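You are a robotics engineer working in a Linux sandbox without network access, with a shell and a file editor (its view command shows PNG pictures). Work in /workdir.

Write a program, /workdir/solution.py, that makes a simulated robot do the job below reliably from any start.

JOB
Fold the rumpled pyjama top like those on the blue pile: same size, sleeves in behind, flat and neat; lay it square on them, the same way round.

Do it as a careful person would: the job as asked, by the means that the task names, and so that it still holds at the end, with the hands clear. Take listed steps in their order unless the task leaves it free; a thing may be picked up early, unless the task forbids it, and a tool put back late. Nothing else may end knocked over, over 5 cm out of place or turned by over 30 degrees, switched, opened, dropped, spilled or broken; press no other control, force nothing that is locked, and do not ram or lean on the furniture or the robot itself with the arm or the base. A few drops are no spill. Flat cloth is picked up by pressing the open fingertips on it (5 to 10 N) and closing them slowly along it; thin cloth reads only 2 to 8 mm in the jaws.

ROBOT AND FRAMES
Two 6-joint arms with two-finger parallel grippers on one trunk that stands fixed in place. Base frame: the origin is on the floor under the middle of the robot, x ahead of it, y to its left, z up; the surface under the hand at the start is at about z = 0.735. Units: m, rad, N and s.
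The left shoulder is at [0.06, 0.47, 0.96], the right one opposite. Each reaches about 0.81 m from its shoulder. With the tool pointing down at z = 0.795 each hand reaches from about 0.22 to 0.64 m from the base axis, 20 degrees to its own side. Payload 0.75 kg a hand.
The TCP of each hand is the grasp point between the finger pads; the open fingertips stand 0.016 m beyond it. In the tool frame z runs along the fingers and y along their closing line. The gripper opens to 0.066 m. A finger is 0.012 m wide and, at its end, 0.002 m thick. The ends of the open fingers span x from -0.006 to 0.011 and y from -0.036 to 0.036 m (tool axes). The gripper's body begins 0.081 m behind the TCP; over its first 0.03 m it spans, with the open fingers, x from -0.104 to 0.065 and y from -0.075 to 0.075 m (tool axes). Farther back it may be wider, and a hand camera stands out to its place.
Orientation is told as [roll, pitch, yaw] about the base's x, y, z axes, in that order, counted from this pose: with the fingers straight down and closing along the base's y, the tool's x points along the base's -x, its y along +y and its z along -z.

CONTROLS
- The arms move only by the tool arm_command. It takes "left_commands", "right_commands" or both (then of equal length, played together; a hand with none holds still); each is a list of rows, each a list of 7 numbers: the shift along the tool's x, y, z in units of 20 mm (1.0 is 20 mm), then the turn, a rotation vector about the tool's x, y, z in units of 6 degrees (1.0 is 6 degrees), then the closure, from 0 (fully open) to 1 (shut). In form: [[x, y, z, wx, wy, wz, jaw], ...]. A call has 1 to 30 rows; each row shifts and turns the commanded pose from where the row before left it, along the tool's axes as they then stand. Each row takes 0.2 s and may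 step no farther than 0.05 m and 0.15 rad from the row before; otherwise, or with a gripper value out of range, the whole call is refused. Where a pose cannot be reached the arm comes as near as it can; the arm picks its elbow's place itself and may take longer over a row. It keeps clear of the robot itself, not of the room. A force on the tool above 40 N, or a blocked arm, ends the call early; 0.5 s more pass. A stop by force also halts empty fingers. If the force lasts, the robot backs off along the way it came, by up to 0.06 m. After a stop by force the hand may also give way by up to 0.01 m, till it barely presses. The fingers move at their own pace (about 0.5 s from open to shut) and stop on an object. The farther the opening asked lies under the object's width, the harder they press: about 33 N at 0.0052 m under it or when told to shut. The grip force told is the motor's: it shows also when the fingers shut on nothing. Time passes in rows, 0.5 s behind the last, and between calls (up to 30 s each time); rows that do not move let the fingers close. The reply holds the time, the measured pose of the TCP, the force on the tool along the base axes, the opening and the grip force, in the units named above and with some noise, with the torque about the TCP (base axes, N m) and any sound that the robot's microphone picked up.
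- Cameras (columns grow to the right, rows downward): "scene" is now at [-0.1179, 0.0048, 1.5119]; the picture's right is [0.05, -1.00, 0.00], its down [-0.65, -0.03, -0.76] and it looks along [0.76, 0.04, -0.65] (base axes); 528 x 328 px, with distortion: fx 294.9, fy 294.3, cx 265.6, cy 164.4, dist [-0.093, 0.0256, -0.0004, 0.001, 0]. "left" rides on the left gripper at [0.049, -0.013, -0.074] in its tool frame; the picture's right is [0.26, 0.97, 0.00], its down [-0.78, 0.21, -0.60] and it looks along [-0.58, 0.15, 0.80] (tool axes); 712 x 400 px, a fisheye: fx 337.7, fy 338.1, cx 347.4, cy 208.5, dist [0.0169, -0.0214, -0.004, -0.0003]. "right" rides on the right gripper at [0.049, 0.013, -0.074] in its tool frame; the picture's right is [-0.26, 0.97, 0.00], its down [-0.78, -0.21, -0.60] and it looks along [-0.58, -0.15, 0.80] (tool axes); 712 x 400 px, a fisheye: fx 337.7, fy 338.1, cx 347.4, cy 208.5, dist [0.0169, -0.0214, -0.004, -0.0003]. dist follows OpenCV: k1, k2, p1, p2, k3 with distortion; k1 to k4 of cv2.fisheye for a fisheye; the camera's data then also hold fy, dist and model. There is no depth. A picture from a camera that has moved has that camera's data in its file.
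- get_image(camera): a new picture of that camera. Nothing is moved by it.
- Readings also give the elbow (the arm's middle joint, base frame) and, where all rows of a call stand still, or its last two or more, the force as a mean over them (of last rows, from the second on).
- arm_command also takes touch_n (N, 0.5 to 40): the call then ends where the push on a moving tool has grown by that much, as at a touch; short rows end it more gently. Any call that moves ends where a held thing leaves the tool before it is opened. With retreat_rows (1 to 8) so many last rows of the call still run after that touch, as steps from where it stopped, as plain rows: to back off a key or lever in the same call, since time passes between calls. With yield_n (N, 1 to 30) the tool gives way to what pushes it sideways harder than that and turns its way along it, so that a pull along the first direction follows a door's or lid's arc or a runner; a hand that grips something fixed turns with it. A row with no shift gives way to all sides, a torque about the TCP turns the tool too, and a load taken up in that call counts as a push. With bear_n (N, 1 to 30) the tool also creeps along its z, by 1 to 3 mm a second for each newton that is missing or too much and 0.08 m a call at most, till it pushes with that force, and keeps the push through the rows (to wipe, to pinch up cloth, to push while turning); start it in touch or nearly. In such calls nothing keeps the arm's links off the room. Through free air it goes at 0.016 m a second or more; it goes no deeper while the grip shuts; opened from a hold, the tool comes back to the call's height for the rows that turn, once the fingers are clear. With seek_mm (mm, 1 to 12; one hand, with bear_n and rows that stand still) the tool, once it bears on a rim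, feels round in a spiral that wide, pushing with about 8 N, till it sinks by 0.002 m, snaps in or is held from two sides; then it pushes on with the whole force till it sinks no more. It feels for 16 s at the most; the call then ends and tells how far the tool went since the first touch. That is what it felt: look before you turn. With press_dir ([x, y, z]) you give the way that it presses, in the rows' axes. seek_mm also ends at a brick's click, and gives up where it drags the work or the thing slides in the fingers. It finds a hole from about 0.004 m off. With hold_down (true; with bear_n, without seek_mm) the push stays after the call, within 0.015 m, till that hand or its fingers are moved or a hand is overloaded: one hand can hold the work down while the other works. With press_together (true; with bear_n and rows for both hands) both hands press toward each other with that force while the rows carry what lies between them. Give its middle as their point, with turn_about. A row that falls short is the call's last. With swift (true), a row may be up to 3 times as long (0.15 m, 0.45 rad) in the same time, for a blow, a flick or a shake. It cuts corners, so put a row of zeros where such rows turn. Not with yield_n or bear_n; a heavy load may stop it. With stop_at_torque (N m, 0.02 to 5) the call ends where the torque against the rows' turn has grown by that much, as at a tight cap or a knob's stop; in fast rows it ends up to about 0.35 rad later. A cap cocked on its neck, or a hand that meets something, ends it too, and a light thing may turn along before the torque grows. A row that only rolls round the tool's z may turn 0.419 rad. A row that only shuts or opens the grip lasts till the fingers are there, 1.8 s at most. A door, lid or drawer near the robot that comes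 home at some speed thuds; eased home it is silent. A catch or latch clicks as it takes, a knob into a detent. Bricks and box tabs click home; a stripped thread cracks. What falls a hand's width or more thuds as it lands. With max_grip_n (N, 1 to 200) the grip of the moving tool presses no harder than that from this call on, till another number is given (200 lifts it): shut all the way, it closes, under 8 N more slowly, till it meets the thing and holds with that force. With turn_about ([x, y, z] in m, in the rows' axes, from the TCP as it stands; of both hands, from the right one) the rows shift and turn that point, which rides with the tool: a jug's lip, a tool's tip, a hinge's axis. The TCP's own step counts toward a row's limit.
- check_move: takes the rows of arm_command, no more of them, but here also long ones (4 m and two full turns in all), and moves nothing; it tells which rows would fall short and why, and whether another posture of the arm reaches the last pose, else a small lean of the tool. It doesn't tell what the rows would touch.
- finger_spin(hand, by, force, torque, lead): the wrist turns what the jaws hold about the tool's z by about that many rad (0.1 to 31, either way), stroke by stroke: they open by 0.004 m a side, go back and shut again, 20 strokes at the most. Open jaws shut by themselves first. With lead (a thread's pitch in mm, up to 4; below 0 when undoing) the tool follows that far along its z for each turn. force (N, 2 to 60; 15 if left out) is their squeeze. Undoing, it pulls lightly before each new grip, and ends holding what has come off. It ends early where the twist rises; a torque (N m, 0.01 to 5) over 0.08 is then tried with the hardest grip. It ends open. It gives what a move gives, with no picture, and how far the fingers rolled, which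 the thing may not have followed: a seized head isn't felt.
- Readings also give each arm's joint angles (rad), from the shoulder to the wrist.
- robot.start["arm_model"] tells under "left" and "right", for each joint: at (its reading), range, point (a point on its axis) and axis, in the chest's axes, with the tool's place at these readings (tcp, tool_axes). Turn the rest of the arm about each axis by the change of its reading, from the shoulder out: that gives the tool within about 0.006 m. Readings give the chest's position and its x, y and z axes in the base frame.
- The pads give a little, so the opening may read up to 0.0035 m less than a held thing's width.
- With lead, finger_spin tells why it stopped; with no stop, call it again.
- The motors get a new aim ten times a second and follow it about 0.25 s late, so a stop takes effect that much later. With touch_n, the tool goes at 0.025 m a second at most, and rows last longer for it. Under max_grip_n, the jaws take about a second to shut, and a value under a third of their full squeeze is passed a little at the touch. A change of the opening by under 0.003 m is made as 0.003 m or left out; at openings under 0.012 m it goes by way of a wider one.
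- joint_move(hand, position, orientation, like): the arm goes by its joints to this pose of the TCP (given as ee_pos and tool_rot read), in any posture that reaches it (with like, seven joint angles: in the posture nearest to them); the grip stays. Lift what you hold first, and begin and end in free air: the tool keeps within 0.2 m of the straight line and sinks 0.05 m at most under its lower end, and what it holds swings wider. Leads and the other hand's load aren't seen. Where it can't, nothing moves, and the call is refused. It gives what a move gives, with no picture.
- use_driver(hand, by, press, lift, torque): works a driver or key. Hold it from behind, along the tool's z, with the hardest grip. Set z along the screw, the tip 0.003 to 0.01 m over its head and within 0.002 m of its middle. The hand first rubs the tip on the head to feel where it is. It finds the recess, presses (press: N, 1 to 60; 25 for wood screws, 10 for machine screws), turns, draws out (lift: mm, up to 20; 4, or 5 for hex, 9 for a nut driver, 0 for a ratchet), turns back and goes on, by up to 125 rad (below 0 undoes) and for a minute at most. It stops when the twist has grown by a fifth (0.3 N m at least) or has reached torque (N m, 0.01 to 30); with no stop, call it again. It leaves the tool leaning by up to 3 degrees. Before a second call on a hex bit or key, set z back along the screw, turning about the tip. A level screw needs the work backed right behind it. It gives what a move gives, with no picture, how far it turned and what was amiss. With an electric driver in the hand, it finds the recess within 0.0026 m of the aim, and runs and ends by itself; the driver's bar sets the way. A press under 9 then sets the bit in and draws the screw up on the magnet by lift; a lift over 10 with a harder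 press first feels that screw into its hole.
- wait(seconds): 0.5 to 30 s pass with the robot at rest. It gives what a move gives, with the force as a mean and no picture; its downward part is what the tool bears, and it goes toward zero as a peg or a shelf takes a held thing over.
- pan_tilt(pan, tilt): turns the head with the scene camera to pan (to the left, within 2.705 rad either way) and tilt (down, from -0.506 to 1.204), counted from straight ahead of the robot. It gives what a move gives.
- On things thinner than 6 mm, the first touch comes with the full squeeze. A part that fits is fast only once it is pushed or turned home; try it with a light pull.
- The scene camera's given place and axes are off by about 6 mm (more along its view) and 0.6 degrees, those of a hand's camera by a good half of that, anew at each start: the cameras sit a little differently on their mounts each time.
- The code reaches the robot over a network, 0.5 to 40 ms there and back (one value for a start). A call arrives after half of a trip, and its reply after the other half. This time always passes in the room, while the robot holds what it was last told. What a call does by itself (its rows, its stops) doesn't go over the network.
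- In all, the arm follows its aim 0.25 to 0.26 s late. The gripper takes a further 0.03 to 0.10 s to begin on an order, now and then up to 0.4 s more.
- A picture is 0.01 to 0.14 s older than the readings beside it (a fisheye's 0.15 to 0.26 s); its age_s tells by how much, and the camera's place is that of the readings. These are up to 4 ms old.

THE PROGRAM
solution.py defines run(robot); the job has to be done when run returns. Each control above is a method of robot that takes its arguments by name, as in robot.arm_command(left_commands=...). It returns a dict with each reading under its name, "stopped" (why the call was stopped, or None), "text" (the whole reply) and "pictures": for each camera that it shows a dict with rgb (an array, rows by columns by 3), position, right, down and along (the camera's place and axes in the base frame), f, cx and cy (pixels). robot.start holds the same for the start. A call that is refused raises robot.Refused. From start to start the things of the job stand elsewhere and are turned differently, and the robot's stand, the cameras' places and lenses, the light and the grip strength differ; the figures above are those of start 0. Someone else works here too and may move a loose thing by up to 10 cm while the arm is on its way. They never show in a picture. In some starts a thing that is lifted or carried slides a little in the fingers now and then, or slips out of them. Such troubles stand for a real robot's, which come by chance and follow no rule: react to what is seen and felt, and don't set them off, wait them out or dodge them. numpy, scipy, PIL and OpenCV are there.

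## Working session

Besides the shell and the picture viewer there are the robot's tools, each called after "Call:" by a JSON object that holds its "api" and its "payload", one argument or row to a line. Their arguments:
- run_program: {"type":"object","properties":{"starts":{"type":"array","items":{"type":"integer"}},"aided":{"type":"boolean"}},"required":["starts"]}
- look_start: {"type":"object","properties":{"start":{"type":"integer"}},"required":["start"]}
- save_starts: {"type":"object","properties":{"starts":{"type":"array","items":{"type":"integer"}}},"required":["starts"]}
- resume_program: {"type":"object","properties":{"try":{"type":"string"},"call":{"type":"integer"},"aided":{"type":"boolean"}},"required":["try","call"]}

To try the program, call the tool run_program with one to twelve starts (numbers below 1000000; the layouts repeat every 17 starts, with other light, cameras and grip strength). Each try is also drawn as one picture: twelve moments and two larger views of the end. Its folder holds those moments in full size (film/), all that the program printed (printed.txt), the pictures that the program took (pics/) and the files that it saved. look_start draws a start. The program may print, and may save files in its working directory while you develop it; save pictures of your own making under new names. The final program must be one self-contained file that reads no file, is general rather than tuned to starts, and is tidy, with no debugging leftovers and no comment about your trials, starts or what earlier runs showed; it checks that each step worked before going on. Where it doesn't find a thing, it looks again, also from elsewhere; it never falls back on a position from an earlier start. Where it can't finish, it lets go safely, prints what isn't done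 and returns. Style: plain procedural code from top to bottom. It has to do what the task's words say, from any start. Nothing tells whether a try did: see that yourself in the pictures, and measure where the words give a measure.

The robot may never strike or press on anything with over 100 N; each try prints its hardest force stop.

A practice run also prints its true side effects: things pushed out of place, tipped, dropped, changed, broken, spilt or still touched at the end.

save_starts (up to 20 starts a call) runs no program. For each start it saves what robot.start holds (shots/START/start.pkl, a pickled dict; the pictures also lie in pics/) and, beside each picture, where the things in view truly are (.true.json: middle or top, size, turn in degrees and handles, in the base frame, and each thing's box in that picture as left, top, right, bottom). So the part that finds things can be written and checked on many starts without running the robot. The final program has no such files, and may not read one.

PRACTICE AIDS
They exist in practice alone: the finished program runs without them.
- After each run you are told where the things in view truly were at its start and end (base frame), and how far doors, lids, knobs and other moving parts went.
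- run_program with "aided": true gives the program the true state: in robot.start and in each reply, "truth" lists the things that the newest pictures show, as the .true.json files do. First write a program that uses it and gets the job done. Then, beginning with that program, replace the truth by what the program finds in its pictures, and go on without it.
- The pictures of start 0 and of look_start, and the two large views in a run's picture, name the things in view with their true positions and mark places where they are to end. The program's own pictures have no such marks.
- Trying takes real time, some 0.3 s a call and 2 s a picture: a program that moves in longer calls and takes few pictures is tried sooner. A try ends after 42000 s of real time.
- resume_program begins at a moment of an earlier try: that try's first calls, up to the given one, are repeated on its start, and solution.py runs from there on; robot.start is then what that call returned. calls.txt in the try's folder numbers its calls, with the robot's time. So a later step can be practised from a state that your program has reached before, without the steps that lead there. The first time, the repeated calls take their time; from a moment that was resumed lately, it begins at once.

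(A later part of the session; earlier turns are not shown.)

```bash
cd /workdir/dev; ls; cat p6_pile.py
```

```text
air.py
air2.py
all.py
ba.py
base0.py
base1.py
build.sh
ck.py
ck2.py
coll.py
e.sh
en.py
ev.sh
fake.py
final.py
fits.py
fr.py
fr2.py
fr3.py
fs.py
fv.py
grid.py
hang.py
held.py
hh.py
hl.py
hm.py
hooks.py
hp.py
hv.py
jw.py
lays.py
len2.py
lg.sh
look.py
lv.py
ly.py
mont.py
nk.py
offs.py
old
p1_core.py
p2_table.py
p2_zfit.py
p3_air.py
p4_pinch.py
p5_fold.py
p6_pile.py
p8_begin.py
pe.py
pe2.py
pk.py
plot.py
prof.py
prof2.py
pw.py
raw.py
res.py
rl.sh
seq.py
sim1.py
sim2.py
sim3.py
sim4.py
sim5.py
sim6.py
sim7.py
sm.sh
sp.py
sq2.py
st.py
sub.py
sv.py
sw.py
sw2.py
sz.py
te.py
tr.py
truth52.py
truth53.py
tst.py
tt.sh
tv.py
two.py
undef.py
v1.py
v2.py
v3.py
x10.py
x11.py
x12.py
x13.py
x14.py
x15.py
x16.py
x17.py
x18.py
x19.py
x4.py
x5.py
x6.py
x7.py
x8.py
x9.py
xc.py
xr.py
xt.py
xv.py
zoom.py


# ---------------------------------------------------------------- onto the pile

LANE_WIDTH = 0.53       # the room for spreading and folding
PRINT_BACK = 0.05       # from the middle of a folded top to its print
PRESS_DEPTH = 0.07      # so far the aim of a pressing hand may sink below what it touches
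SCOOP_DEPTH = 0.069     # so much of the open end is gathered, to catch the hem too
BULGE = 0.04            # how high the print lies on a fresh fold
FOLD_BACK = 0.108       # from the pile's middle to where a fresh fold should turn into its shade


def find_packet(mask, near_angle):
    """The rectangle around the folded top: its middle, its heading, its size and how well the top fills it."""
    cloth = MAP_XY[mask]
    boxes = []
    for angle in near_angle + np.radians(np.arange(-40, 41)):
        ends = np.percentile(np.stack(box_coordinates(0.0, angle, cloth)), [1, 99], axis=1)
        size = (ends[1] - ends[0]) / 0.98
        middle = ends.mean(axis=0) @ np.stack([direction(angle), direction(angle + np.pi / 2)])
        boxes.append({"centre": middle, "angle": angle, "size": size, "fill": len(cloth) * CELL ** 2 / size.prod()})
    return max(boxes, key=lambda box: box["fill"])


def print_centre(pic, box, z):
    """The middle of the pale print on a folded top that lies at height z; None if it doesn't show."""
    near = box["centre"] - PRINT_BACK * direction(box["angle"])
    grid = np.stack(np.meshgrid(*[np.arange(-100, 101) * 0.001] * 2, indexing="ij"), axis=-1)
    points = np.dstack([near + grid, np.full(grid.shape[:2], z)])
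    blue, light = sample(pic, blueness(pic), points), sample(pic, hues(pic)[2], points)
    if (blue > 0.7).mean() < 0.2:
        return None
    pale = (blue < 0.6) & (light > 1.15 * np.median(light[blue > 0.7]))
    labels, _ = ndimage.label(pale)
    pale &= ~np.isin(labels, np.hstack([labels[0], labels[-1], labels[:, 0], labels[:, -1]]))
    if pale.sum() < 700:
        return None
    corners = cv2.minAreaRect(np.argwhere(largest(ndimage.binary_closing(pale, iterations=4))).astype(np.float32))
    return near + (np.array(corners[0]) - 100) * 0.001


def box_points(box, grid, z):
    """Places at height z of a grid that is given along and across a box."""
    points = box["centre"] + grid @ np.stack([direction(box["angle"]), direction(box["angle"] + np.pi / 2)])
    return np.dstack([points, np.full(grid.shape[:2], z)])


def fold_edge(pic, pile):
    """How far behind the pile's middle the lit face of the top on it ends."""
    ways = np.arange(0.05, 0.2, 0.001)
    grid = np.stack(np.meshgrid(-ways, np.arange(-0.065, 0.065, 0.002), indexing="ij"), axis=-1)
    points = box_points(pile, grid, PILE_TOP + BULGE / 2)
    light, blue = (np.median(sample(pic, layer, points), axis=1) for layer in (hues(pic)[2], blueness(pic)))
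    return ways[np.argmax((light < 0.62 * np.median(light[:20])) | (blue < 0.35))]


def face_of(pic, box, z):
    """A folded top's face in millimetre cells: their places in the box, their log brightness and the plain ones."""
    grid = np.stack(np.meshgrid(*[np.arange(-130, 131) * 0.001] * 2, indexing="ij"), axis=-1)
    points = box_points(box, grid, z)
    plain = ndimage.binary_erosion(sample(pic, blueness(pic), points) > 0.6, iterations=5)
    nearest = ndimage.distance_transform_edt(~plain, return_distances=False, return_indices=True)
    return grid, sample(pic, np.log(hues(pic)[2]), points)[tuple(nearest)], plain


def collar_seam(grid, light, plain):
    """How plainly the dark arc of the collar's seam shows on a face, and where its lowest point lies."""
    lines = plain * np.clip(ndimage.gaussian_filter(light, 5) - ndimage.gaussian_filter(light, 1.5), -0.03, 0.03)
    allowed = (np.abs(grid - [0.05, 0.0]) < [0.04, 0.06]).all(axis=-1)
    turn, best = np.linspace(-1.35, 1.35, 41), (0.0, 0.0, 0.0)
    for width in (44, 50, 56):
        for depth in (40, 50, 60):
            arc = np.zeros((141, 141), np.float32)
            rows, columns = np.rint([70 + depth * (1 - np.cos(turn)), 70 + width * np.sin(turn)]).astype(int)
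            arc[rows, columns] = 1
            score = allowed * cv2.filter2D(lines, -1, arc / arc.sum())
            best = max(best, (score.max(), *grid[np.unravel_index(score.argmax(), score.shape)]))
    return best[0], np.array(best[1:])


def creased_area(grid, light, plain):
    """How much of the middle of a face lies in the shade of creases."""
    light = ndimage.gaussian_filter(light, 1)
    shaded = plain & (ndimage.grey_closing(light, size=21) - light > 0.2)
    return (shaded & (np.abs(grid - [-0.012, 0.0]) < [0.057, 0.07]).all(axis=-1)).sum() * 0.001 ** 2


def still_there(box, z):
    """Whether a folded top still lies where it was seen, as far as the arm leaves it in view."""
    pic = picture("scene")
    along, across = box_coordinates(box["centre"], box["angle"])
    rim = (np.abs(beyond_folded_top(along, across) + 0.027) < 0.007) & (np.hypot(along + PRINT_BACK, across) > 0.065)
    rim &= sample(pic, lit_pixels(pic), map_points(z)) > 0.9
    bare = sample(pic, blueness(pic), map_points(z))[rim] < 0.25
    note('bare', bare.sum(), len(bare))
    return bare.sum() <= 0.12 * len(bare)


def out_of_place(box, goal, distance, angle):
    return np.linalg.norm(box["centre"] - goal["centre"]) > distance or abs(wrap(box["angle"] - goal["angle"])) > angle


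def slide(hand, box, top, goal):
    """Press the open fingertips on the middle of a flat thing and move it over the table.

    Returns roughly where it got to, or None if it no longer lay where it was seen."""
    spot, turn = box["centre"], wrap(goal["angle"] - box["angle"])
    way = goal["centre"] - spot + 0.016 * unit(goal["centre"] - spot)       # the hand and the thing lag behind
    turn += 0.1 * np.tanh(turn / 0.1)
    yaw = (arm_heading(hand, spot) + arm_heading(hand, spot + way) - turn) / 2

    def pose(share, height):
        point, angles = tip_pose(hand, spot + share * way, top - TABLE_Z - PRESS_DEPTH, yaw + share * turn, (0.0, 0.0))
        return point + (PRESS_DEPTH + height) * UP, angles, 0.0
    follow({hand: pose(0.0, 0.1)}, {hand: pose(0.0, 0.012)})
    reached = None
    if still_there(box, top):
        count = int(max(np.linalg.norm(way) / 0.02, abs(turn) / 0.09)) + 1
        shares = np.append(np.zeros(5), np.linspace(0, 1, min(count + 1, 25)))
        play({hand: [pose(share, 0.012) for share in shares]}, bear_n=14.0)
        share = np.clip((measured(hand)[0][:2] - spot) @ way / (way @ way), 0, 1)
        reached = {"centre": spot + share * way, "angle": box["angle"] + share * turn}
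    rise([hand], 0.11)
    return reached


def slide_pile(goal):
    reached = slide("left", state["pile"], pile_top(), goal)
    if reached:
        state["home"] = state["home"] or state["pile"]
        state["pile"] = reached


def make_room():
    """Slide the pile to where it stood, or so much farther to the left as the spread top needs."""
    for _ in range(3):
        if survey(0.02) is None:
            return
        home = state["home"] or state["pile"]
        lack = LANE_WIDTH - (right_end(home) - state["lane"][0])
        goal = dict(home, centre=home["centre"] + [0.0, max(lack, 0.0)])
        if not out_of_place(state["pile"], goal, 0.05, 0.4):
            return
        slide_pile(goal)


def return_pile():
    """Slide the pile back to where it stood; True if it is seen there."""
    for _ in range(4):
        park()
        seen = locate_pile(table_picture())
        pile, home = state["pile"], state["home"]
        if not home or not out_of_place(pile, home, 0.03, 0.55):
            state["home"] = None
            return seen
        nearly = not out_of_place(pile, home, 0.1, 0.55)        # a turn on the spot would only twist the top
        slide_pile(dict(home, angle=pile["angle"]) if nearly else home)
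    park()
    return False


def lift_packet(view, packet):
    """Scoop up both corners of the folded top's open end and lift it clear; the grips, or None."""
    end, grips = packet["angle"], {}
    for hand in HANDS:
        aside = end - SIDE[hand] * np.pi / 2
        inner = packet["centre"] + (packet["size"][0] / 2 - SCOOP_DEPTH) * direction(end)
        inner += min(way_out(view["mask"], inner, aside) - SIDE_INSET, 0.063) * direction(aside)
        grip = plan_edge_grip(hand, inner, end, FULL_OPENING, 0.3, SIDE[hand] * np.pi / 2, dip=0.2)
        grips[hand] = grip and dict(grip, scoop=0.25, inward=-0.008 * direction(aside) - 0.01 * direction(end))
    if not pinch(grips, view, BOTH_HALVES, BOTH_HALVES):
        return None
    note_view(HANDS)
    way_back = [{hand: state["aim"][hand] for hand in HANDS}]
    for way, height in ((0.015, 0.07), (0.06, packet["size"][0])):
        way_back.insert(0, {hand: grip_pose(hand, grip, height, -way * direction(end)) for hand, grip in grips.items()})
        follow(way_back[0], step=0.035)
        held = all(holding(hand, BOTH_HALVES - 0.0005) for hand in HANDS)
        if not held or (height < 0.1 and not still_there(state["pile"], PILE_TOP)):
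            follow(*way_back[1:], step=0.03)
            wipe_off({hand: direction(end) for hand in HANDS}, 0.066)
            return None
    return grips


def lay_on_pile(packet, grips):
    """Lower the hanging packet's fold onto the pile's and draw the rest over it, front up; again if it lies amiss."""
    pile, hanging = state["pile"], packet["size"][0] - SCOOP_DEPTH
    pivot = pile["centre"] + (PILE_SIZE[0] / 2 - SCOOP_DEPTH - 0.004) * direction(pile["angle"])

    def over_pile(angle, way, height):
        poses = {}
        for hand, grip in grips.items():
            along, across = box_coordinates(packet["centre"], packet["angle"], grip["inner"])
            share = (along + packet["size"][0] / 2) / hanging
            spot = (pivot + grip["offset"] + (share * (way + hanging) - hanging) * direction(angle)
                    + (0.003 * SIDE[hand] - across) * direction(angle + np.pi / 2))
            spot[0] = max(spot[0], CHEST_FRONT)
            yaw = grip["yaw"] + wrap(angle - packet["angle"] - np.pi)
            lean = 0.03 * direction(arm_heading(hand, spot)) + APART * direction(angle - SIDE[hand] * np.pi / 2)
            poses[hand] = tip_pose(hand, spot, PILE_TOP - TABLE_Z + share * height, yaw, lean)
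        return poses
    angle, arc = pile["angle"], [(-0.015 - hanging, hanging), (-0.125, 0.135), (-0.025, 0.055)]
    for attempt in range(3):
        follow(*[over_pile(angle, *step) for step in arc[::-1] if attempt],
               over_pile(angle, -0.01 - hanging, hanging + 0.05), step=0.03, rest=2)
        if not all(holding(hand) for hand in HANDS):
            put_down()
            return False
        settle(HANDS)
        note_view()
        follow(*[over_pile(angle, *step) for step in arc], over_pile(angle, -0.002, 0.024), step=0.025)
        settle(HANDS)
        pic = picture("scene")
        over = np.maximum(outline_of(pic, pile, PILE_TOP + 0.02) - state["bare"], 0)
        aside = np.array([over[1, 1:3].mean() - over[3, 4:6].mean(), over[1, 4:].mean() - over[3, :3].mean()])
        spot = print_centre(pic, pile, PILE_TOP + BULGE)
        ahead = FOLD_BACK - fold_edge(pic, pile)
        if spot is not None:
            ahead = (ahead + (spot - state["print"]) @ direction(angle)) / 2
        note('over', aside, round(ahead, 3), str(np.round(over * 1000).astype(int).tolist()))
        if np.abs(aside).max() < 0.01 and abs(ahead) < 0.008:
            break
        pivot = (pivot - np.clip(ahead, -0.035, 0.035) * direction(angle)
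                 - np.clip(0.7 * aside[0], -0.018, 0.018) * direction(angle + np.pi / 2))
        angle += np.clip((aside[1] - aside[0]) / 0.23, -0.15, 0.15)
    wipe_off({"left": direction(angle + 0.1), "right": direction(angle - 0.3)}, 0.08)
    return True


def smooth_out():
    """Stroke lightly over the collar of the top on the pile, in case it has stayed up."""
    pile = state["pile"]
    along = direction(pile["angle"])

    def pose(way, aside, height):
        spot = pile["centre"] + way * along + aside * direction(pile["angle"] + np.pi / 2)
        return {"left": (*tip_pose("left", spot, PILE_TOP - TABLE_Z + height, pile["angle"], 0.15 * along), 0.0)}
    park(["right"])
    for aside in (0.02, -0.02):
        follow(pose(0.02, 0.5 * aside, 0.09), pose(0.02, 0.5 * aside, 0.03), rest=1)
        settle(["left"])
        follow(pose(0.125, aside, 0.018), step=0.016)
        rise(["left"], 0.07)


def lies_square():
    """Whether the top on the pile is smooth, has print, fold and collar over the pile's, and sticks out nowhere."""
    park()
    pic, pile = table_picture(), state["pile"]
    spot = print_centre(pic, pile, PILE_TOP + BULGE)
    face = face_of(pic, pile, PILE_TOP + BULGE / 2)
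    (seam, collar), (own_seam, own_collar) = collar_seam(*face), state["collar"]
    over = outline_of(pic, pile, pile_top()) - state["bare"]
    stray = cloth_map(pic, pile_top())[0] & ~pile_shadow(pic, pile, pile_top(), 0.018)
    stray = ndimage.binary_opening(stray, np.ones((3, 3))).sum() * CELL ** 2
    note('square', spot is not None and np.array(box_coordinates(state["print"], pile["angle"], spot)), stray, 'fold', fold_edge(pic, pile), 'collar', round(seam / own_seam, 2), collar - own_collar, creased_area(*face), str(np.round(over * 1000).astype(int).tolist()))
    inspect()
    if spot is None or (np.abs(box_coordinates(state["print"], pile["angle"], spot)) > [0.023, 0.028]).any():
        return False
    if abs(fold_edge(pic, pile) - FOLD_BACK) > 0.019:
        return False
    if seam < 0.56 * own_seam or (np.abs(collar - own_collar) > 0.021).any() or creased_area(*face) > 0.0001:
        return False
    wider = over[1] + over[3, ::-1]
    return stray < 0.0003 and over[0].max() < 0.036 and over[1:].max() < 0.022 and wider.max() < 0.024


def take_off_pile():
    """Lift a badly laid top off the pile and put it down beside it."""
    hand = "right" if state["pile"]["centre"][1] < 0.2 else "left"
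    for height in (0.007, 0.001):
        if grab(hand, state["pile"]["centre"], PILE_TOP + height):
            follow({hand: (at(place(hand), 1.25), tilted(1.0))})
            put_down()
            state["stacked"] = False
            return True
    return False
```

```bash
cd /workdir/dev; cat p8_begin.py; cat final.py; cat build.sh
```

```text
# ---------------------------------------------------------------- the job

ATTEMPTS = 20
PATIENCE = 2000.0       # seconds after which no new attempt is begun
REDO_TIME = 800.0       # so many of them must be left to take a badly laid top off the pile again


def begin(robot):
    state.clear()
    state.update(robot=robot, reading=robot.start, cast={}, aim={}, jaw={hand: 0.0 for hand in HANDS},
                 ways={hand: np.zeros(2) for hand in HANDS}, mount=np.zeros(6), sightings=[], pile=None, home=None,
                 drawn_out=False, stacked=False)
    for hand in HANDS:
        aim_as_measured(hand)
    for camera, pic in robot.start["pictures"].items():
        learn_table_colour(dict(pic, camera=camera))


def is_neat_strip(view, fit):
    widths = widths_along(view["mask"], fit, (0.05, 0.13, 0.21, 0.3, 0.39))
    note('widths', widths, np.array(beside_collar(view["mask"], fit)))
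    return (fit["score"] > 0.66 and widths[:3].min() > 0.153 and widths.min() > 0.142 and 0.162 < widths.max() < 0.2
            and np.ptp(beside_collar(view["mask"], fit)) < 0.038)


def lies_flat(view, fit):
    note('beside', np.array(beside_collar(view["mask"], fit)), collar_middle(view["mask"], fit))
    return (fit["score"] > 0.72 and fit["scale"][1] > 0.955 and 0.072 < beside_collar(view["mask"], fit)[0] < 0.098
            and all(share > (0.3 if name == "sleeve" else 0.55) for (name, _), share in fit["shows"].items()))


def fold():
    """Turn the spread top till it lies face down with one side folded in, fold in the other side and then the hem.

    Returns the heading of its collar, or None."""
    steps = []
    for _ in range(7):
        view = survey()
        if view is None:
            break
        fit = fit_top(view["mask"], (NEAR, FAR) if fold_side in steps else (NEAR,), COLLAR_RIGHT)
        tell(fit)
        if fold_side in steps:
            step = is_neat_strip(view, fit) and fold_hem_over
        elif lies_flat(view, fit) and turn_over in steps and not face_up(view, fit):
            step = fold_side
        else:
            step = len(steps) < 4 and fit["score"] > 0.5 and fit["shows"]["shoulder", FAR] > 0.5 and turn_over
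        if not step:
            break
        if step(view, fit):
            steps.append(step)
        if fold_hem_over in steps:
            return fit["angle"]
    return None


def stack(angle):
    """Bring the folded top and the pile side by side, where both hands reach them, and lay the one on the other."""
    for _ in range(8):
        view = survey(0.014)
        if view is None:
            return False
        packet = find_packet(view["mask"], angle)
        if packet["fill"] < 0.88 or (np.abs(packet["size"] - [0.227, 0.18]) > [0.022, 0.02]).any():
            return False
        angle = packet["angle"]
        beside = {"centre": np.array([state["edge"] + 0.18, -0.135]), "angle": np.pi + 0.05}
        close = {"centre": np.array([max(state["edge"] + 0.128, CHEST_FRONT + 0.15), 0.11]), "angle": 0.0}
        if out_of_place(packet, beside, 0.035, 0.25):
            angle = (slide("right", packet, TABLE_Z + 0.01, beside) or packet)["angle"]
        elif out_of_place(state["pile"], close, 0.035, 0.25):
            slide_pile(close)
        else:
            state["print"] = print_centre(view["pic"], state["pile"], PILE_TOP)
            state["collar"] = collar_seam(*face_of(view["pic"], state["pile"], PILE_TOP))
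            state["bare"] = outline_of(view["pic"], state["pile"], PILE_TOP)
            grips = state["print"] is not None and lift_packet(view, packet)
            if grips:
                state["stacked"] = lay_on_pile(packet, grips)
                if state["stacked"]:
                    true_state('wiped')
                    smooth_out()
                return state["stacked"]
    return False


def fold_and_stack():
    """One go at the whole job, from wherever the top lies; True if it is then seen lying square on the pile."""
    if state["stacked"] and not take_off_pile():
        return False
    make_room()
    angle = fold() if spread() else None
    return angle is not None and stack(angle) and lies_square()


def carefully(step):
    """Run a step; if a move is refused or can't be worked out, lay down what the hands hold."""
    for action in (step, put_down):
        try:
            return action()
        except (state["robot"].Refused, ValueError, IndexError) as error:
            print("A step was broken off:", error)
            for hand in HANDS:
                aim_as_measured(hand)
    return None


def run(robot):
    begin(robot)
    for _ in range(ATTEMPTS):
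        done = carefully(fold_and_stack)
        if done or state["reading"]["t"] > PATIENCE - REDO_TIME * state["stacked"]:
            break
    true_state('laid')
    back = carefully(return_pile)
    true_state('end')
    if not done:
        print("Not done: the top does not lie neatly folded on the pile.")
    if not back:
        print("Not done: the pile is not seen back in its place.")
# builds the final file: the parts without the development lines
import glob, re, ast, sys
src = ''.join(open(f).read() for f in sorted(glob.glob('/workdir/dev/p[0-8]_*.py')))
lines = [l for l in src.split('\n') if not re.match(r'\s*(note|note_view|tell|inspect|true_state)\(', l)]
out = '\n'.join(lines)
ast.parse(out)
open(sys.argv[1] if len(sys.argv) > 1 else '/workdir/solution.py', 'w').write(out)
print(len(lines), 'lines; longest', max(map(len, lines)), '; over 130:', sum(len(l) > 130 for l in lines), '; over 120:', sum(len(l) > 120 for l in lines))
#!/bin/bash
cd /workdir/dev; cat p[0-8]_*.py "$@" hooks.py > ../solution.py; python3 -m py_compile ../solution.py
```

```bash
cd /workdir/dev; python3 final.py; cat p2_table.py; cat x19.py; cat pw.py | head -80
```

```text
1616 lines; longest 120 ; over 130: 0 ; over 120: 0


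# ---------------------------------------------------------------- the table and the pile

PILE_SIZE = np.array([0.229, 0.189])    # along and across a folded top
SEEN_SIZE = np.array([0.212, 0.177])    # the same between the edges that the camera makes out
NECKLINE = 0.012                        # from the tips of the collar to the mean of that edge
OUTLINE_STEPS = np.outer([0.06, 0.075, 0.06, 0.075], np.linspace(-1, 1, 7))
PILE_TOP = TABLE_Z + 0.042
THICKNESS = 0.013                       # of the freshly folded top


def pile_top():
    return PILE_TOP + THICKNESS * state["stacked"]


def table_picture(pan=0.1):
    turn_head(pan, 0.85)
    return picture("scene")


def cloth_map(pic, z):
    """Where the plane at height z looks blue, prints and creases included."""
    points = map_points(z)
    blue = sample(pic, blueness(pic), points)
    sure = ndimage.binary_opening(blue > 0.72, np.ones((3, 3))) & (MAP_XY[..., 0] > state.get("edge", 0.0) - 0.03)
    mask = ndimage.binary_dilation(sure, iterations=6, mask=blue > 0.52)
    holes, count = ndimage.label(ndimage.binary_fill_holes(mask) & ~mask)
    small = np.bincount(holes.ravel()) < 0.007 / CELL ** 2
    return mask | (small[holes] & (holes > 0)), blue


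def print_map(mask, blue):
    """The pale print within the cloth."""
    return ndimage.binary_erosion(mask, iterations=5) & (blue < 0.62)


def find_front_edge(pic):
    red, _, light = (sample(pic, layer, map_points(TABLE_Z))[:, 140:330] for layer in hues(pic))
    bare = (np.abs(red - state["cast"]["scene"][0]) < 0.2) & (light > 0.5 * np.median(light))
    return MAP_X[np.argmax(bare.mean(axis=1) > 0.5)]


def box_coordinates(centre, angle, points=MAP_XY):
    offset = points - centre
    return offset @ direction(angle), offset @ direction(angle + np.pi / 2)


def beyond_folded_top(along, across):
    return np.maximum(np.abs(along) - PILE_SIZE[0] / 2, np.abs(across) - PILE_SIZE[1] / 2)


def find_pile(pic, near=None):
    """Middle of the pile's top and the heading of its collar: a blue rectangle with the print on one half."""
    mask, blue = cloth_map(pic, pile_top())
    layers = [layer[::2, ::2].astype(np.float32) for layer in (mask, print_map(mask, blue))]
    grid = np.stack(np.meshgrid(*[np.arange(-45, 46) * 2 * CELL] * 2, indexing="ij"), axis=-1)
    best = (-np.inf,)
    angles, allowed = np.radians(np.arange(0, 360, 5)), 1.0
    if near:
        angles = near["angle"] + np.radians(np.arange(-30, 31, 1.5))
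        allowed = np.linalg.norm(MAP_XY[::2, ::2] - near["centre"], axis=-1) < 0.12
    for angle in angles:
        along, across = box_coordinates(0.0, angle, grid)
        outside = beyond_folded_top(along, across)
        rim, band = (outside < 0) & (outside > -0.025), (outside > 0.008) & (outside < 0.03)
        spot = np.abs(along + 0.05) + np.abs(across) < 0.05
        kernels = rim / rim.sum() - band / band.sum(), spot / spot.sum()
        score = allowed * sum(cv2.filter2D(layer, -1, kernel.astype(np.float32), borderType=cv2.BORDER_CONSTANT)
                              for layer, kernel in zip(layers, kernels))
        row, column = np.unravel_index(score.argmax(), score.shape)
        best = max(best, (score.max(), MAP_X[2 * row], MAP_Y[2 * column], wrap(angle)))
    centre = np.array(best[1:3])        # the pile's flanks, which show too, draw this toward the camera
    return {"score": best[0], "centre": centre + 0.013 * unit(centre - pic["position"][:2]), "angle": best[3]}


def way_out(mask, inner, angle):
    """How far it is from a spot on the cloth to its outline, along a heading."""
    along, across = box_coordinates(inner, angle, MAP_XY[mask])
    ways = np.linspace(-0.012, 0.012, 5)
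    return np.median([np.max(along[np.abs(across - way) < 0.003], initial=-0.1) for way in ways])


def outline_of(pic, box, top):
    """How far the pile and what lies on it reach from the box's middle lines: ahead, left, back and right."""
    mask = cloth_map(pic, top - 0.004)[0] & cloth_map(pic, TABLE_Z + 0.012)[0]
    labels, _ = ndimage.label(ndimage.binary_opening(mask, np.ones((3, 3))))
    mask = mask & (labels == labels.flat[np.linalg.norm(MAP_XY - box["centre"], axis=-1).argmin()])
    return np.array([[way_out(mask, box["centre"] + step * direction(angle + np.pi / 2), angle) for step in steps]
                     for angle, steps in zip(box["angle"] + np.arange(4) * np.pi / 2, OUTLINE_STEPS)])


def fitted_to_outline(pic, pile):
    """The pile's place taken from its edges, where these are all in view."""
    for _ in range(2):
        reach = outline_of(pic, pile, pile_top())
        ahead, left, back, right = reach.mean(axis=1)
        size = np.array([ahead + back + NECKLINE, left + right])
        if (np.abs(size - SEEN_SIZE) > 0.03).any():
            break
        turn = np.mean([np.polyfit(steps, side, 1)[0] for steps, side in zip(OUTLINE_STEPS[1:], reach[1:])])
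        shift = ((ahead + NECKLINE - back) * direction(pile["angle"])
                 + (left - right) * direction(pile["angle"] + np.pi / 2))
        pile = dict(pile, centre=pile["centre"] + shift / 2, angle=pile["angle"] - turn, size=size)
    return pile


def pile_shadow(pic, pile, z, margin):
    """The part of the plane at height z that the pile hides from the camera."""
    hidden = np.zeros(MAP_XY.shape[:2], bool)
    eye = pic["position"]
    for level in np.linspace(TABLE_Z, pile_top(), 4):
        seen = eye[:2] + (MAP_XY - eye[:2]) * (eye[2] - level) / (eye[2] - z)
        hidden |= beyond_folded_top(*box_coordinates(pile["centre"], pile["angle"], seen)) < margin
    return hidden


def find_right_limit(pic):
    """The left end of the small things that stand to the right: they differ sharply from their surroundings."""
    light = np.clip(sample(pic, hues(pic)[2], map_points(TABLE_Z)), 0, 255).astype(np.uint8)
    around = cv2.medianBlur(light, 21).astype(float)
    busy = ndimage.uniform_filter((np.abs(light - around) > 0.2 * around).astype(float), 7) > 0.3
    busy &= ~ndimage.binary_dilation(cloth_map(pic, TABLE_Z)[0], iterations=12)
    busy &= (np.abs(MAP_XY[..., 0] - state["edge"] - 0.22) < 0.2) & (MAP_XY[..., 1] < 0)
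    return max(MAP_XY[busy][:, 1], default=MAP_Y[0])


def locate_pile(pic):
    """Look for the pile near its last place, then anywhere; True if it was found."""
    for near in (state["pile"], None):
        pile = find_pile(pic, near)
        note('pile', pile)
        if pile["score"] > (0.6 if state["stacked"] else 0.8):
            state["pile"] = fitted_to_outline(pic, pile)
            note('fine', state["pile"])
            return True
    return False


def view_of(pic, thickness=0.004):
    """The outline of the loose top in a picture of the table, and its print; None if it doesn't show."""
    z = TABLE_Z + 0.001 + thickness / 2
    mask, blue = cloth_map(pic, TABLE_Z + thickness)
    mask &= cloth_map(pic, TABLE_Z + 0.002)[0]
    hidden = pile_shadow(pic, state["pile"], z, 0.012)
    mask = largest(ndimage.binary_opening(mask & ~hidden, np.ones((3, 3))))
    if mask.sum() * CELL ** 2 < 0.008:
        return None
    return {"pic": pic, "mask": mask, "print": print_map(mask, blue), "hidden": hidden, "z": z}


def second_look(view):
    """A new picture from where the view was taken, to be laid over it."""
    return dict(view["pic"], rgb=picture("scene")["rgb"])


def right_end(pile):
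    return pile["centre"][1] - PILE_SIZE / 2 @ np.abs(direction(np.pi / 2 - pile["angle"]))


def survey(thickness=0.004):
    """With the hands out of the way, find the pile, the free lane beside it and the loose top."""
    park()
    for pan in (0.1, 0.4, -0.2):
        pic = table_picture(pan)
        first = remounted(state.setdefault("first_picture", pic), state["mount"])
        state["edge"] = max(find_front_edge(first), CHEST_FRONT)
        view = (locate_pile(pic) or state["pile"]) and view_of(pic, thickness)
        if view:
            state["lane"] = (find_right_limit(first), right_end(state["pile"]))
            return view
    return None


def run(robot):
    state.update(mount=np.zeros(6))
    state.update(robot=robot, reading=robot.start, aim={}, ways={h: np.full(2, -1.0) for h in HANDS}, jaw={h: 0.0 for h in HANDS},
                 cast={}, edge=0.25, sightings=[], stacked=True, pile=None, head=(0.1, 0.85), home=None)
    for h in HANDS: aim_as_measured(h)
    hand, top = 'left', pile_top()
    true_state('laid')
    for k, (waits, force, pace) in enumerate([(5, 24, .02), (5, 24, .02), (10, 14, .012), (10, 14, .012), (10, 14, .04), (10, 14, .04), (10, 7, .02), (10, 7, .02)]):
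        p = max(state['true_pile'], key=lambda p: p['centre'][2])
        spot = np.array(p['centre'][:2]) + [0.0, 0.003]
        way = np.array([0.06, 0.19]) * (-1) ** k; turn = -0.25 * (-1) ** k
        yaw = (arm_heading(hand, spot) + arm_heading(hand, spot + way) - turn) / 2
        def pose(share, height):
            point, angles = tip_pose(hand, spot + share * way, top - TABLE_Z - PRESS_DEPTH, yaw + share * turn, (0.0, 0.0))
            return point + (PRESS_DEPTH + height) * UP, angles, 0.0
        follow({hand: pose(0.0, 0.06)}, {hand: pose(0.0, 0.012)})
        count = int(np.linalg.norm(way) / pace) + 1
        shares = np.append(np.zeros(waits), np.linspace(0, 1, count + 1))
        play({hand: [pose(share, 0.012) for share in shares]}, bear_n=float(force))
        rise([hand], 0.11); park()
        true_state(f'{waits} {force} {pace}')
# pw.py RUN... : jaw widths (mm) at and after every pinch, with the hand's pose (env K = kind filter)
exec(open('/workdir/dev/tst.py').read())
CAM={'left':np.array([[0.26,0.97,0],[-0.78,0.21,-0.6],[-0.58,0.15,0.8]]),'right':np.array([[-0.26,0.97,0],[-0.78,-0.21,-0.6],[-0.58,-0.15,0.8]])}
for r in sys.argv[1:]:
  for run in sorted(glob.glob(f'/workdir/runs/{int(r):03d}_start*')):
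    L=open(run+'/log.txt').read().split('\n'); last={}; ang=0; var=''
    for i,l in enumerate(L):
        m=re.search(r"pic \['(\d+_(left|right))'\]",l)
        if m: last[m.group(2)]=m.group(1)
        m=re.search(r" fit \S+ \[.*?\] (-?\d+)",l)
        if m: ang=int(m.group(1))
        m=re.search(r" variant (.*)",l)
        if m: var=m.group(1)
        if '< pinch' in l:
            kind=next((re.search(r'< (\w+)',x).group(1) for x in L[i+1:] if re.search(r'< (turn_over|fold_side|fold_hem_over|lay_on_pile)',x)),'?')
            if os.environ.get('K','') not in kind or 'False' in l[-7:]: continue
            W=[]
            for x in [x for x in L[i-1:i+14] if re.search(r'#\d+ \d+ ',x)]:
                w=re.findall(r' w(-?[\d.]+)',x)
                if len(w)<2 or float(w[0])>15: break
                W.append(w)
            if not W: continue
            s=f"{run[-11:].split('/')[-1].replace('_start','/'):7}{float(l.split()[0]):4.0f} {kind[:9]:9} {var}"
            for k,h in enumerate(HANDS):
                p=load(f'{run}/pics/{last[h]}.png'); R=Rotation.from_matrix(camera_axes(p).T@CAM[h]).as_matrix(); P=[float(v) for v in re.search(h[0]+r'\[([^\]]*)\] e',L[i-1]).group(1).split()]
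                rad=arm_heading(h,P); d=lambda a: int(np.degrees(wrap(2*a)/2))
                s+=f" | r{np.linalg.norm(P[:2]-SHOULDER[h][:2]):.2f} cl-rad{d(heading(R[:,1])-rad):4} miss{d(heading(R[:,1])-np.radians(ang+90)):4} pitch{int(np.degrees(np.arccos(-R[2,2]))):3} w {W[0][k]} {W[-1][k]}"
            print(s)
```

```bash
cd /workdir/dev; ls -lt | head -12; cat ba.py; cat sub.py; cat fake.py | head -60
```

```text
total 512
-rw-r--r--  1 agent agent  1435 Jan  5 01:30 v1.py
-rw-r--r--  1 agent agent  1415 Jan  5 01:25 x19.py
-rw-r--r--  1 agent agent  1241 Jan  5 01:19 x18.py
-rw-r--r--  1 agent agent   351 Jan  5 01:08 v3.py
-rw-r--r--  1 agent agent   255 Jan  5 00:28 v2.py
-rw-r--r--  1 agent agent   979 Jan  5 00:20 truth53.py
drwxr-xr-x 24 agent agent  4096 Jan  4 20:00 old
-rw-r--r--  1 agent agent 14253 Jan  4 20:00 p6_pile.py
-rw-r--r--  1 agent agent   736 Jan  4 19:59 ck2.py
-rw-r--r--  1 agent agent 10861 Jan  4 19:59 p5_fold.py
# ba.py RUN START... : pile before the return slide and after each slide
from tst import *
ims=[]
for s in sys.argv[2:]:
    run=f'/workdir/runs/{int(sys.argv[1]):03d}_start{s}'
    setup_run(run); state.update(stacked=True,pile=None)
    fs=sorted(glob.glob(run+'/pics/*_scene.png'))
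    row=[]
    for f in fs[::-2][:4]:
        c=find_pile(load(f))['centre']
        im=top_view(load(f),None,0.79,(c[0]-0.18,c[0]+0.18),(c[1]-0.18,c[1]+0.18),0.001).copy(); cv2.putText(im,run[-3:]+' '+f[-13:-10]+f' {c.round(3)}',(3,12),0,0.45,(200,0,0)); row.insert(0,im)
        if c[1]<0.16: break
    ims+=row+[np.zeros_like(im)]*(4-len(row))
sheet(ims,4)
def sub(f, *pairs):
    f = '/workdir/dev/' + f; s = open(f).read()
    for a, b in pairs:
        assert s.count(a) == 1, (f, s.count(a), a)
        s = s.replace(a, b)
    open(f, 'w').write(s)
def cut(f, a, b, new=''):
    f = '/workdir/dev/' + f; s = open(f).read(); i = s.index(a); j = s.index(b, i) if b else len(s)
    open(f, 'w').write(s[:i] + new + s[j:])
"""Kinematic stand-in for the robot: checks rows, reach and timing offline."""
import pickle, numpy as np
from scipy.spatial.transform import Rotation
DOWN = np.diag([-1.0, 1.0, -1.0])
class Fake:
    class Refused(Exception): pass
    def __init__(s, start=0):
        s.start = pickle.load(open(f'/workdir/shots/{start}/start.pkl', 'rb'))
        s.r = dict(s.start); s.t = 0
        s.P = {h: (np.array(s.start[h + '_ee_pos']), Rotation.from_euler('xyz', s.start[h + '_tool_rot']).as_matrix() @ DOWN) for h in ('left', 'right')}
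        s.trace = []
    def arm_command(s, **k):
        for h in s.P:
            rows = k.get(h + '_commands')
            if not rows: continue
            assert len(rows) <= 30
            p, R = s.P[h]
            for r in rows:
                d, w = np.array(r[:3]) * 0.02, np.array(r[3:6]) * np.radians(6)
                f = 3 if k.get('swift') else 1
                assert np.linalg.norm(d) <= 0.05 * f and np.linalg.norm(w) <= 0.15 * f and 0 <= r[6] <= 1, (d, w, r)
                p = p + R @ d; R = R @ Rotation.from_rotvec(w).as_matrix()
                sh = np.array([0.06, 0.47 if h == 'left' else -0.47, 0.96])
                assert np.linalg.norm(p - 0.2 * R[:, 2] - sh) < 0.604
                w = p - 0.2 * R[:, 2] - sh; d = np.linalg.norm(w); el = np.arcsin(w[2] / d); al = np.arccos(d / 0.606)
                u = w[:2] / np.linalg.norm(w[:2])
                elbow = sh + 0.306 * np.append(u * np.cos(el + al), np.sin(el + al))
                fore = (w + sh - elbow) / np.linalg.norm(w + sh - elbow)
                n = np.array([-u[1], u[0], 0]); dn = np.cross(n, fore); t = R[:, 2]
                q4 = np.arctan2(t @ np.cross(fore, dn), t @ dn); n2 = Rotation.from_rotvec(q4 * fore).apply(n)
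                q6 = np.arctan2(np.cross(n2, R[:, 1]) @ t, n2 @ R[:, 1])
                box = np.array([[x, y, z] for x in (-0.115, 0.065) for y in (-0.075, 0.075) for z in (-0.081, -0.13)]) @ R.T + p
                s.trace.append(dict(h=h, t=round(s.t, 1), p=p, elbow=abs(elbow[1]), q5=np.arccos(fore @ t), q4=abs(q4), q6=abs(q6), low=box[:, 2].min() - 0.735, wall=box[:, 1].max(), d=d, q2=el + al))
            s.P[h] = p, R; n = len(rows)
            s.r[h + '_ee_pos'] = list(p); s.r[h + '_tool_rot'] = list(Rotation.from_matrix(R @ DOWN).as_euler('xyz'))
            s.r[h + '_width'] = max(0.003, 0.066 * (1 - rows[-1][6]))
        s.t += 0.2 * n + 0.5
        s.r.update(t=s.t, stopped=None, text='')
        return dict(s.r)
    def pan_tilt(s, **k): s.t += 1; return dict(s.r)
    def get_image(s, camera): return dict(s.r, pictures=s.start['pictures'])
    def report(s, label=''):
        out = []
        for k, f in (('elbow', max), ('q5', min), ('q4', max), ('q6', max), ('low', min), ('wall', max), ('q2', max)):
            if s.trace:
                r = f(s.trace, key=lambda r: r[k]); out.append(f"{k}={r[k]:.3f}{r['h'][0]}@{r['t']}")
        print(label.ljust(26), 't', round(s.t, 1), *out); s.trace = []
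```

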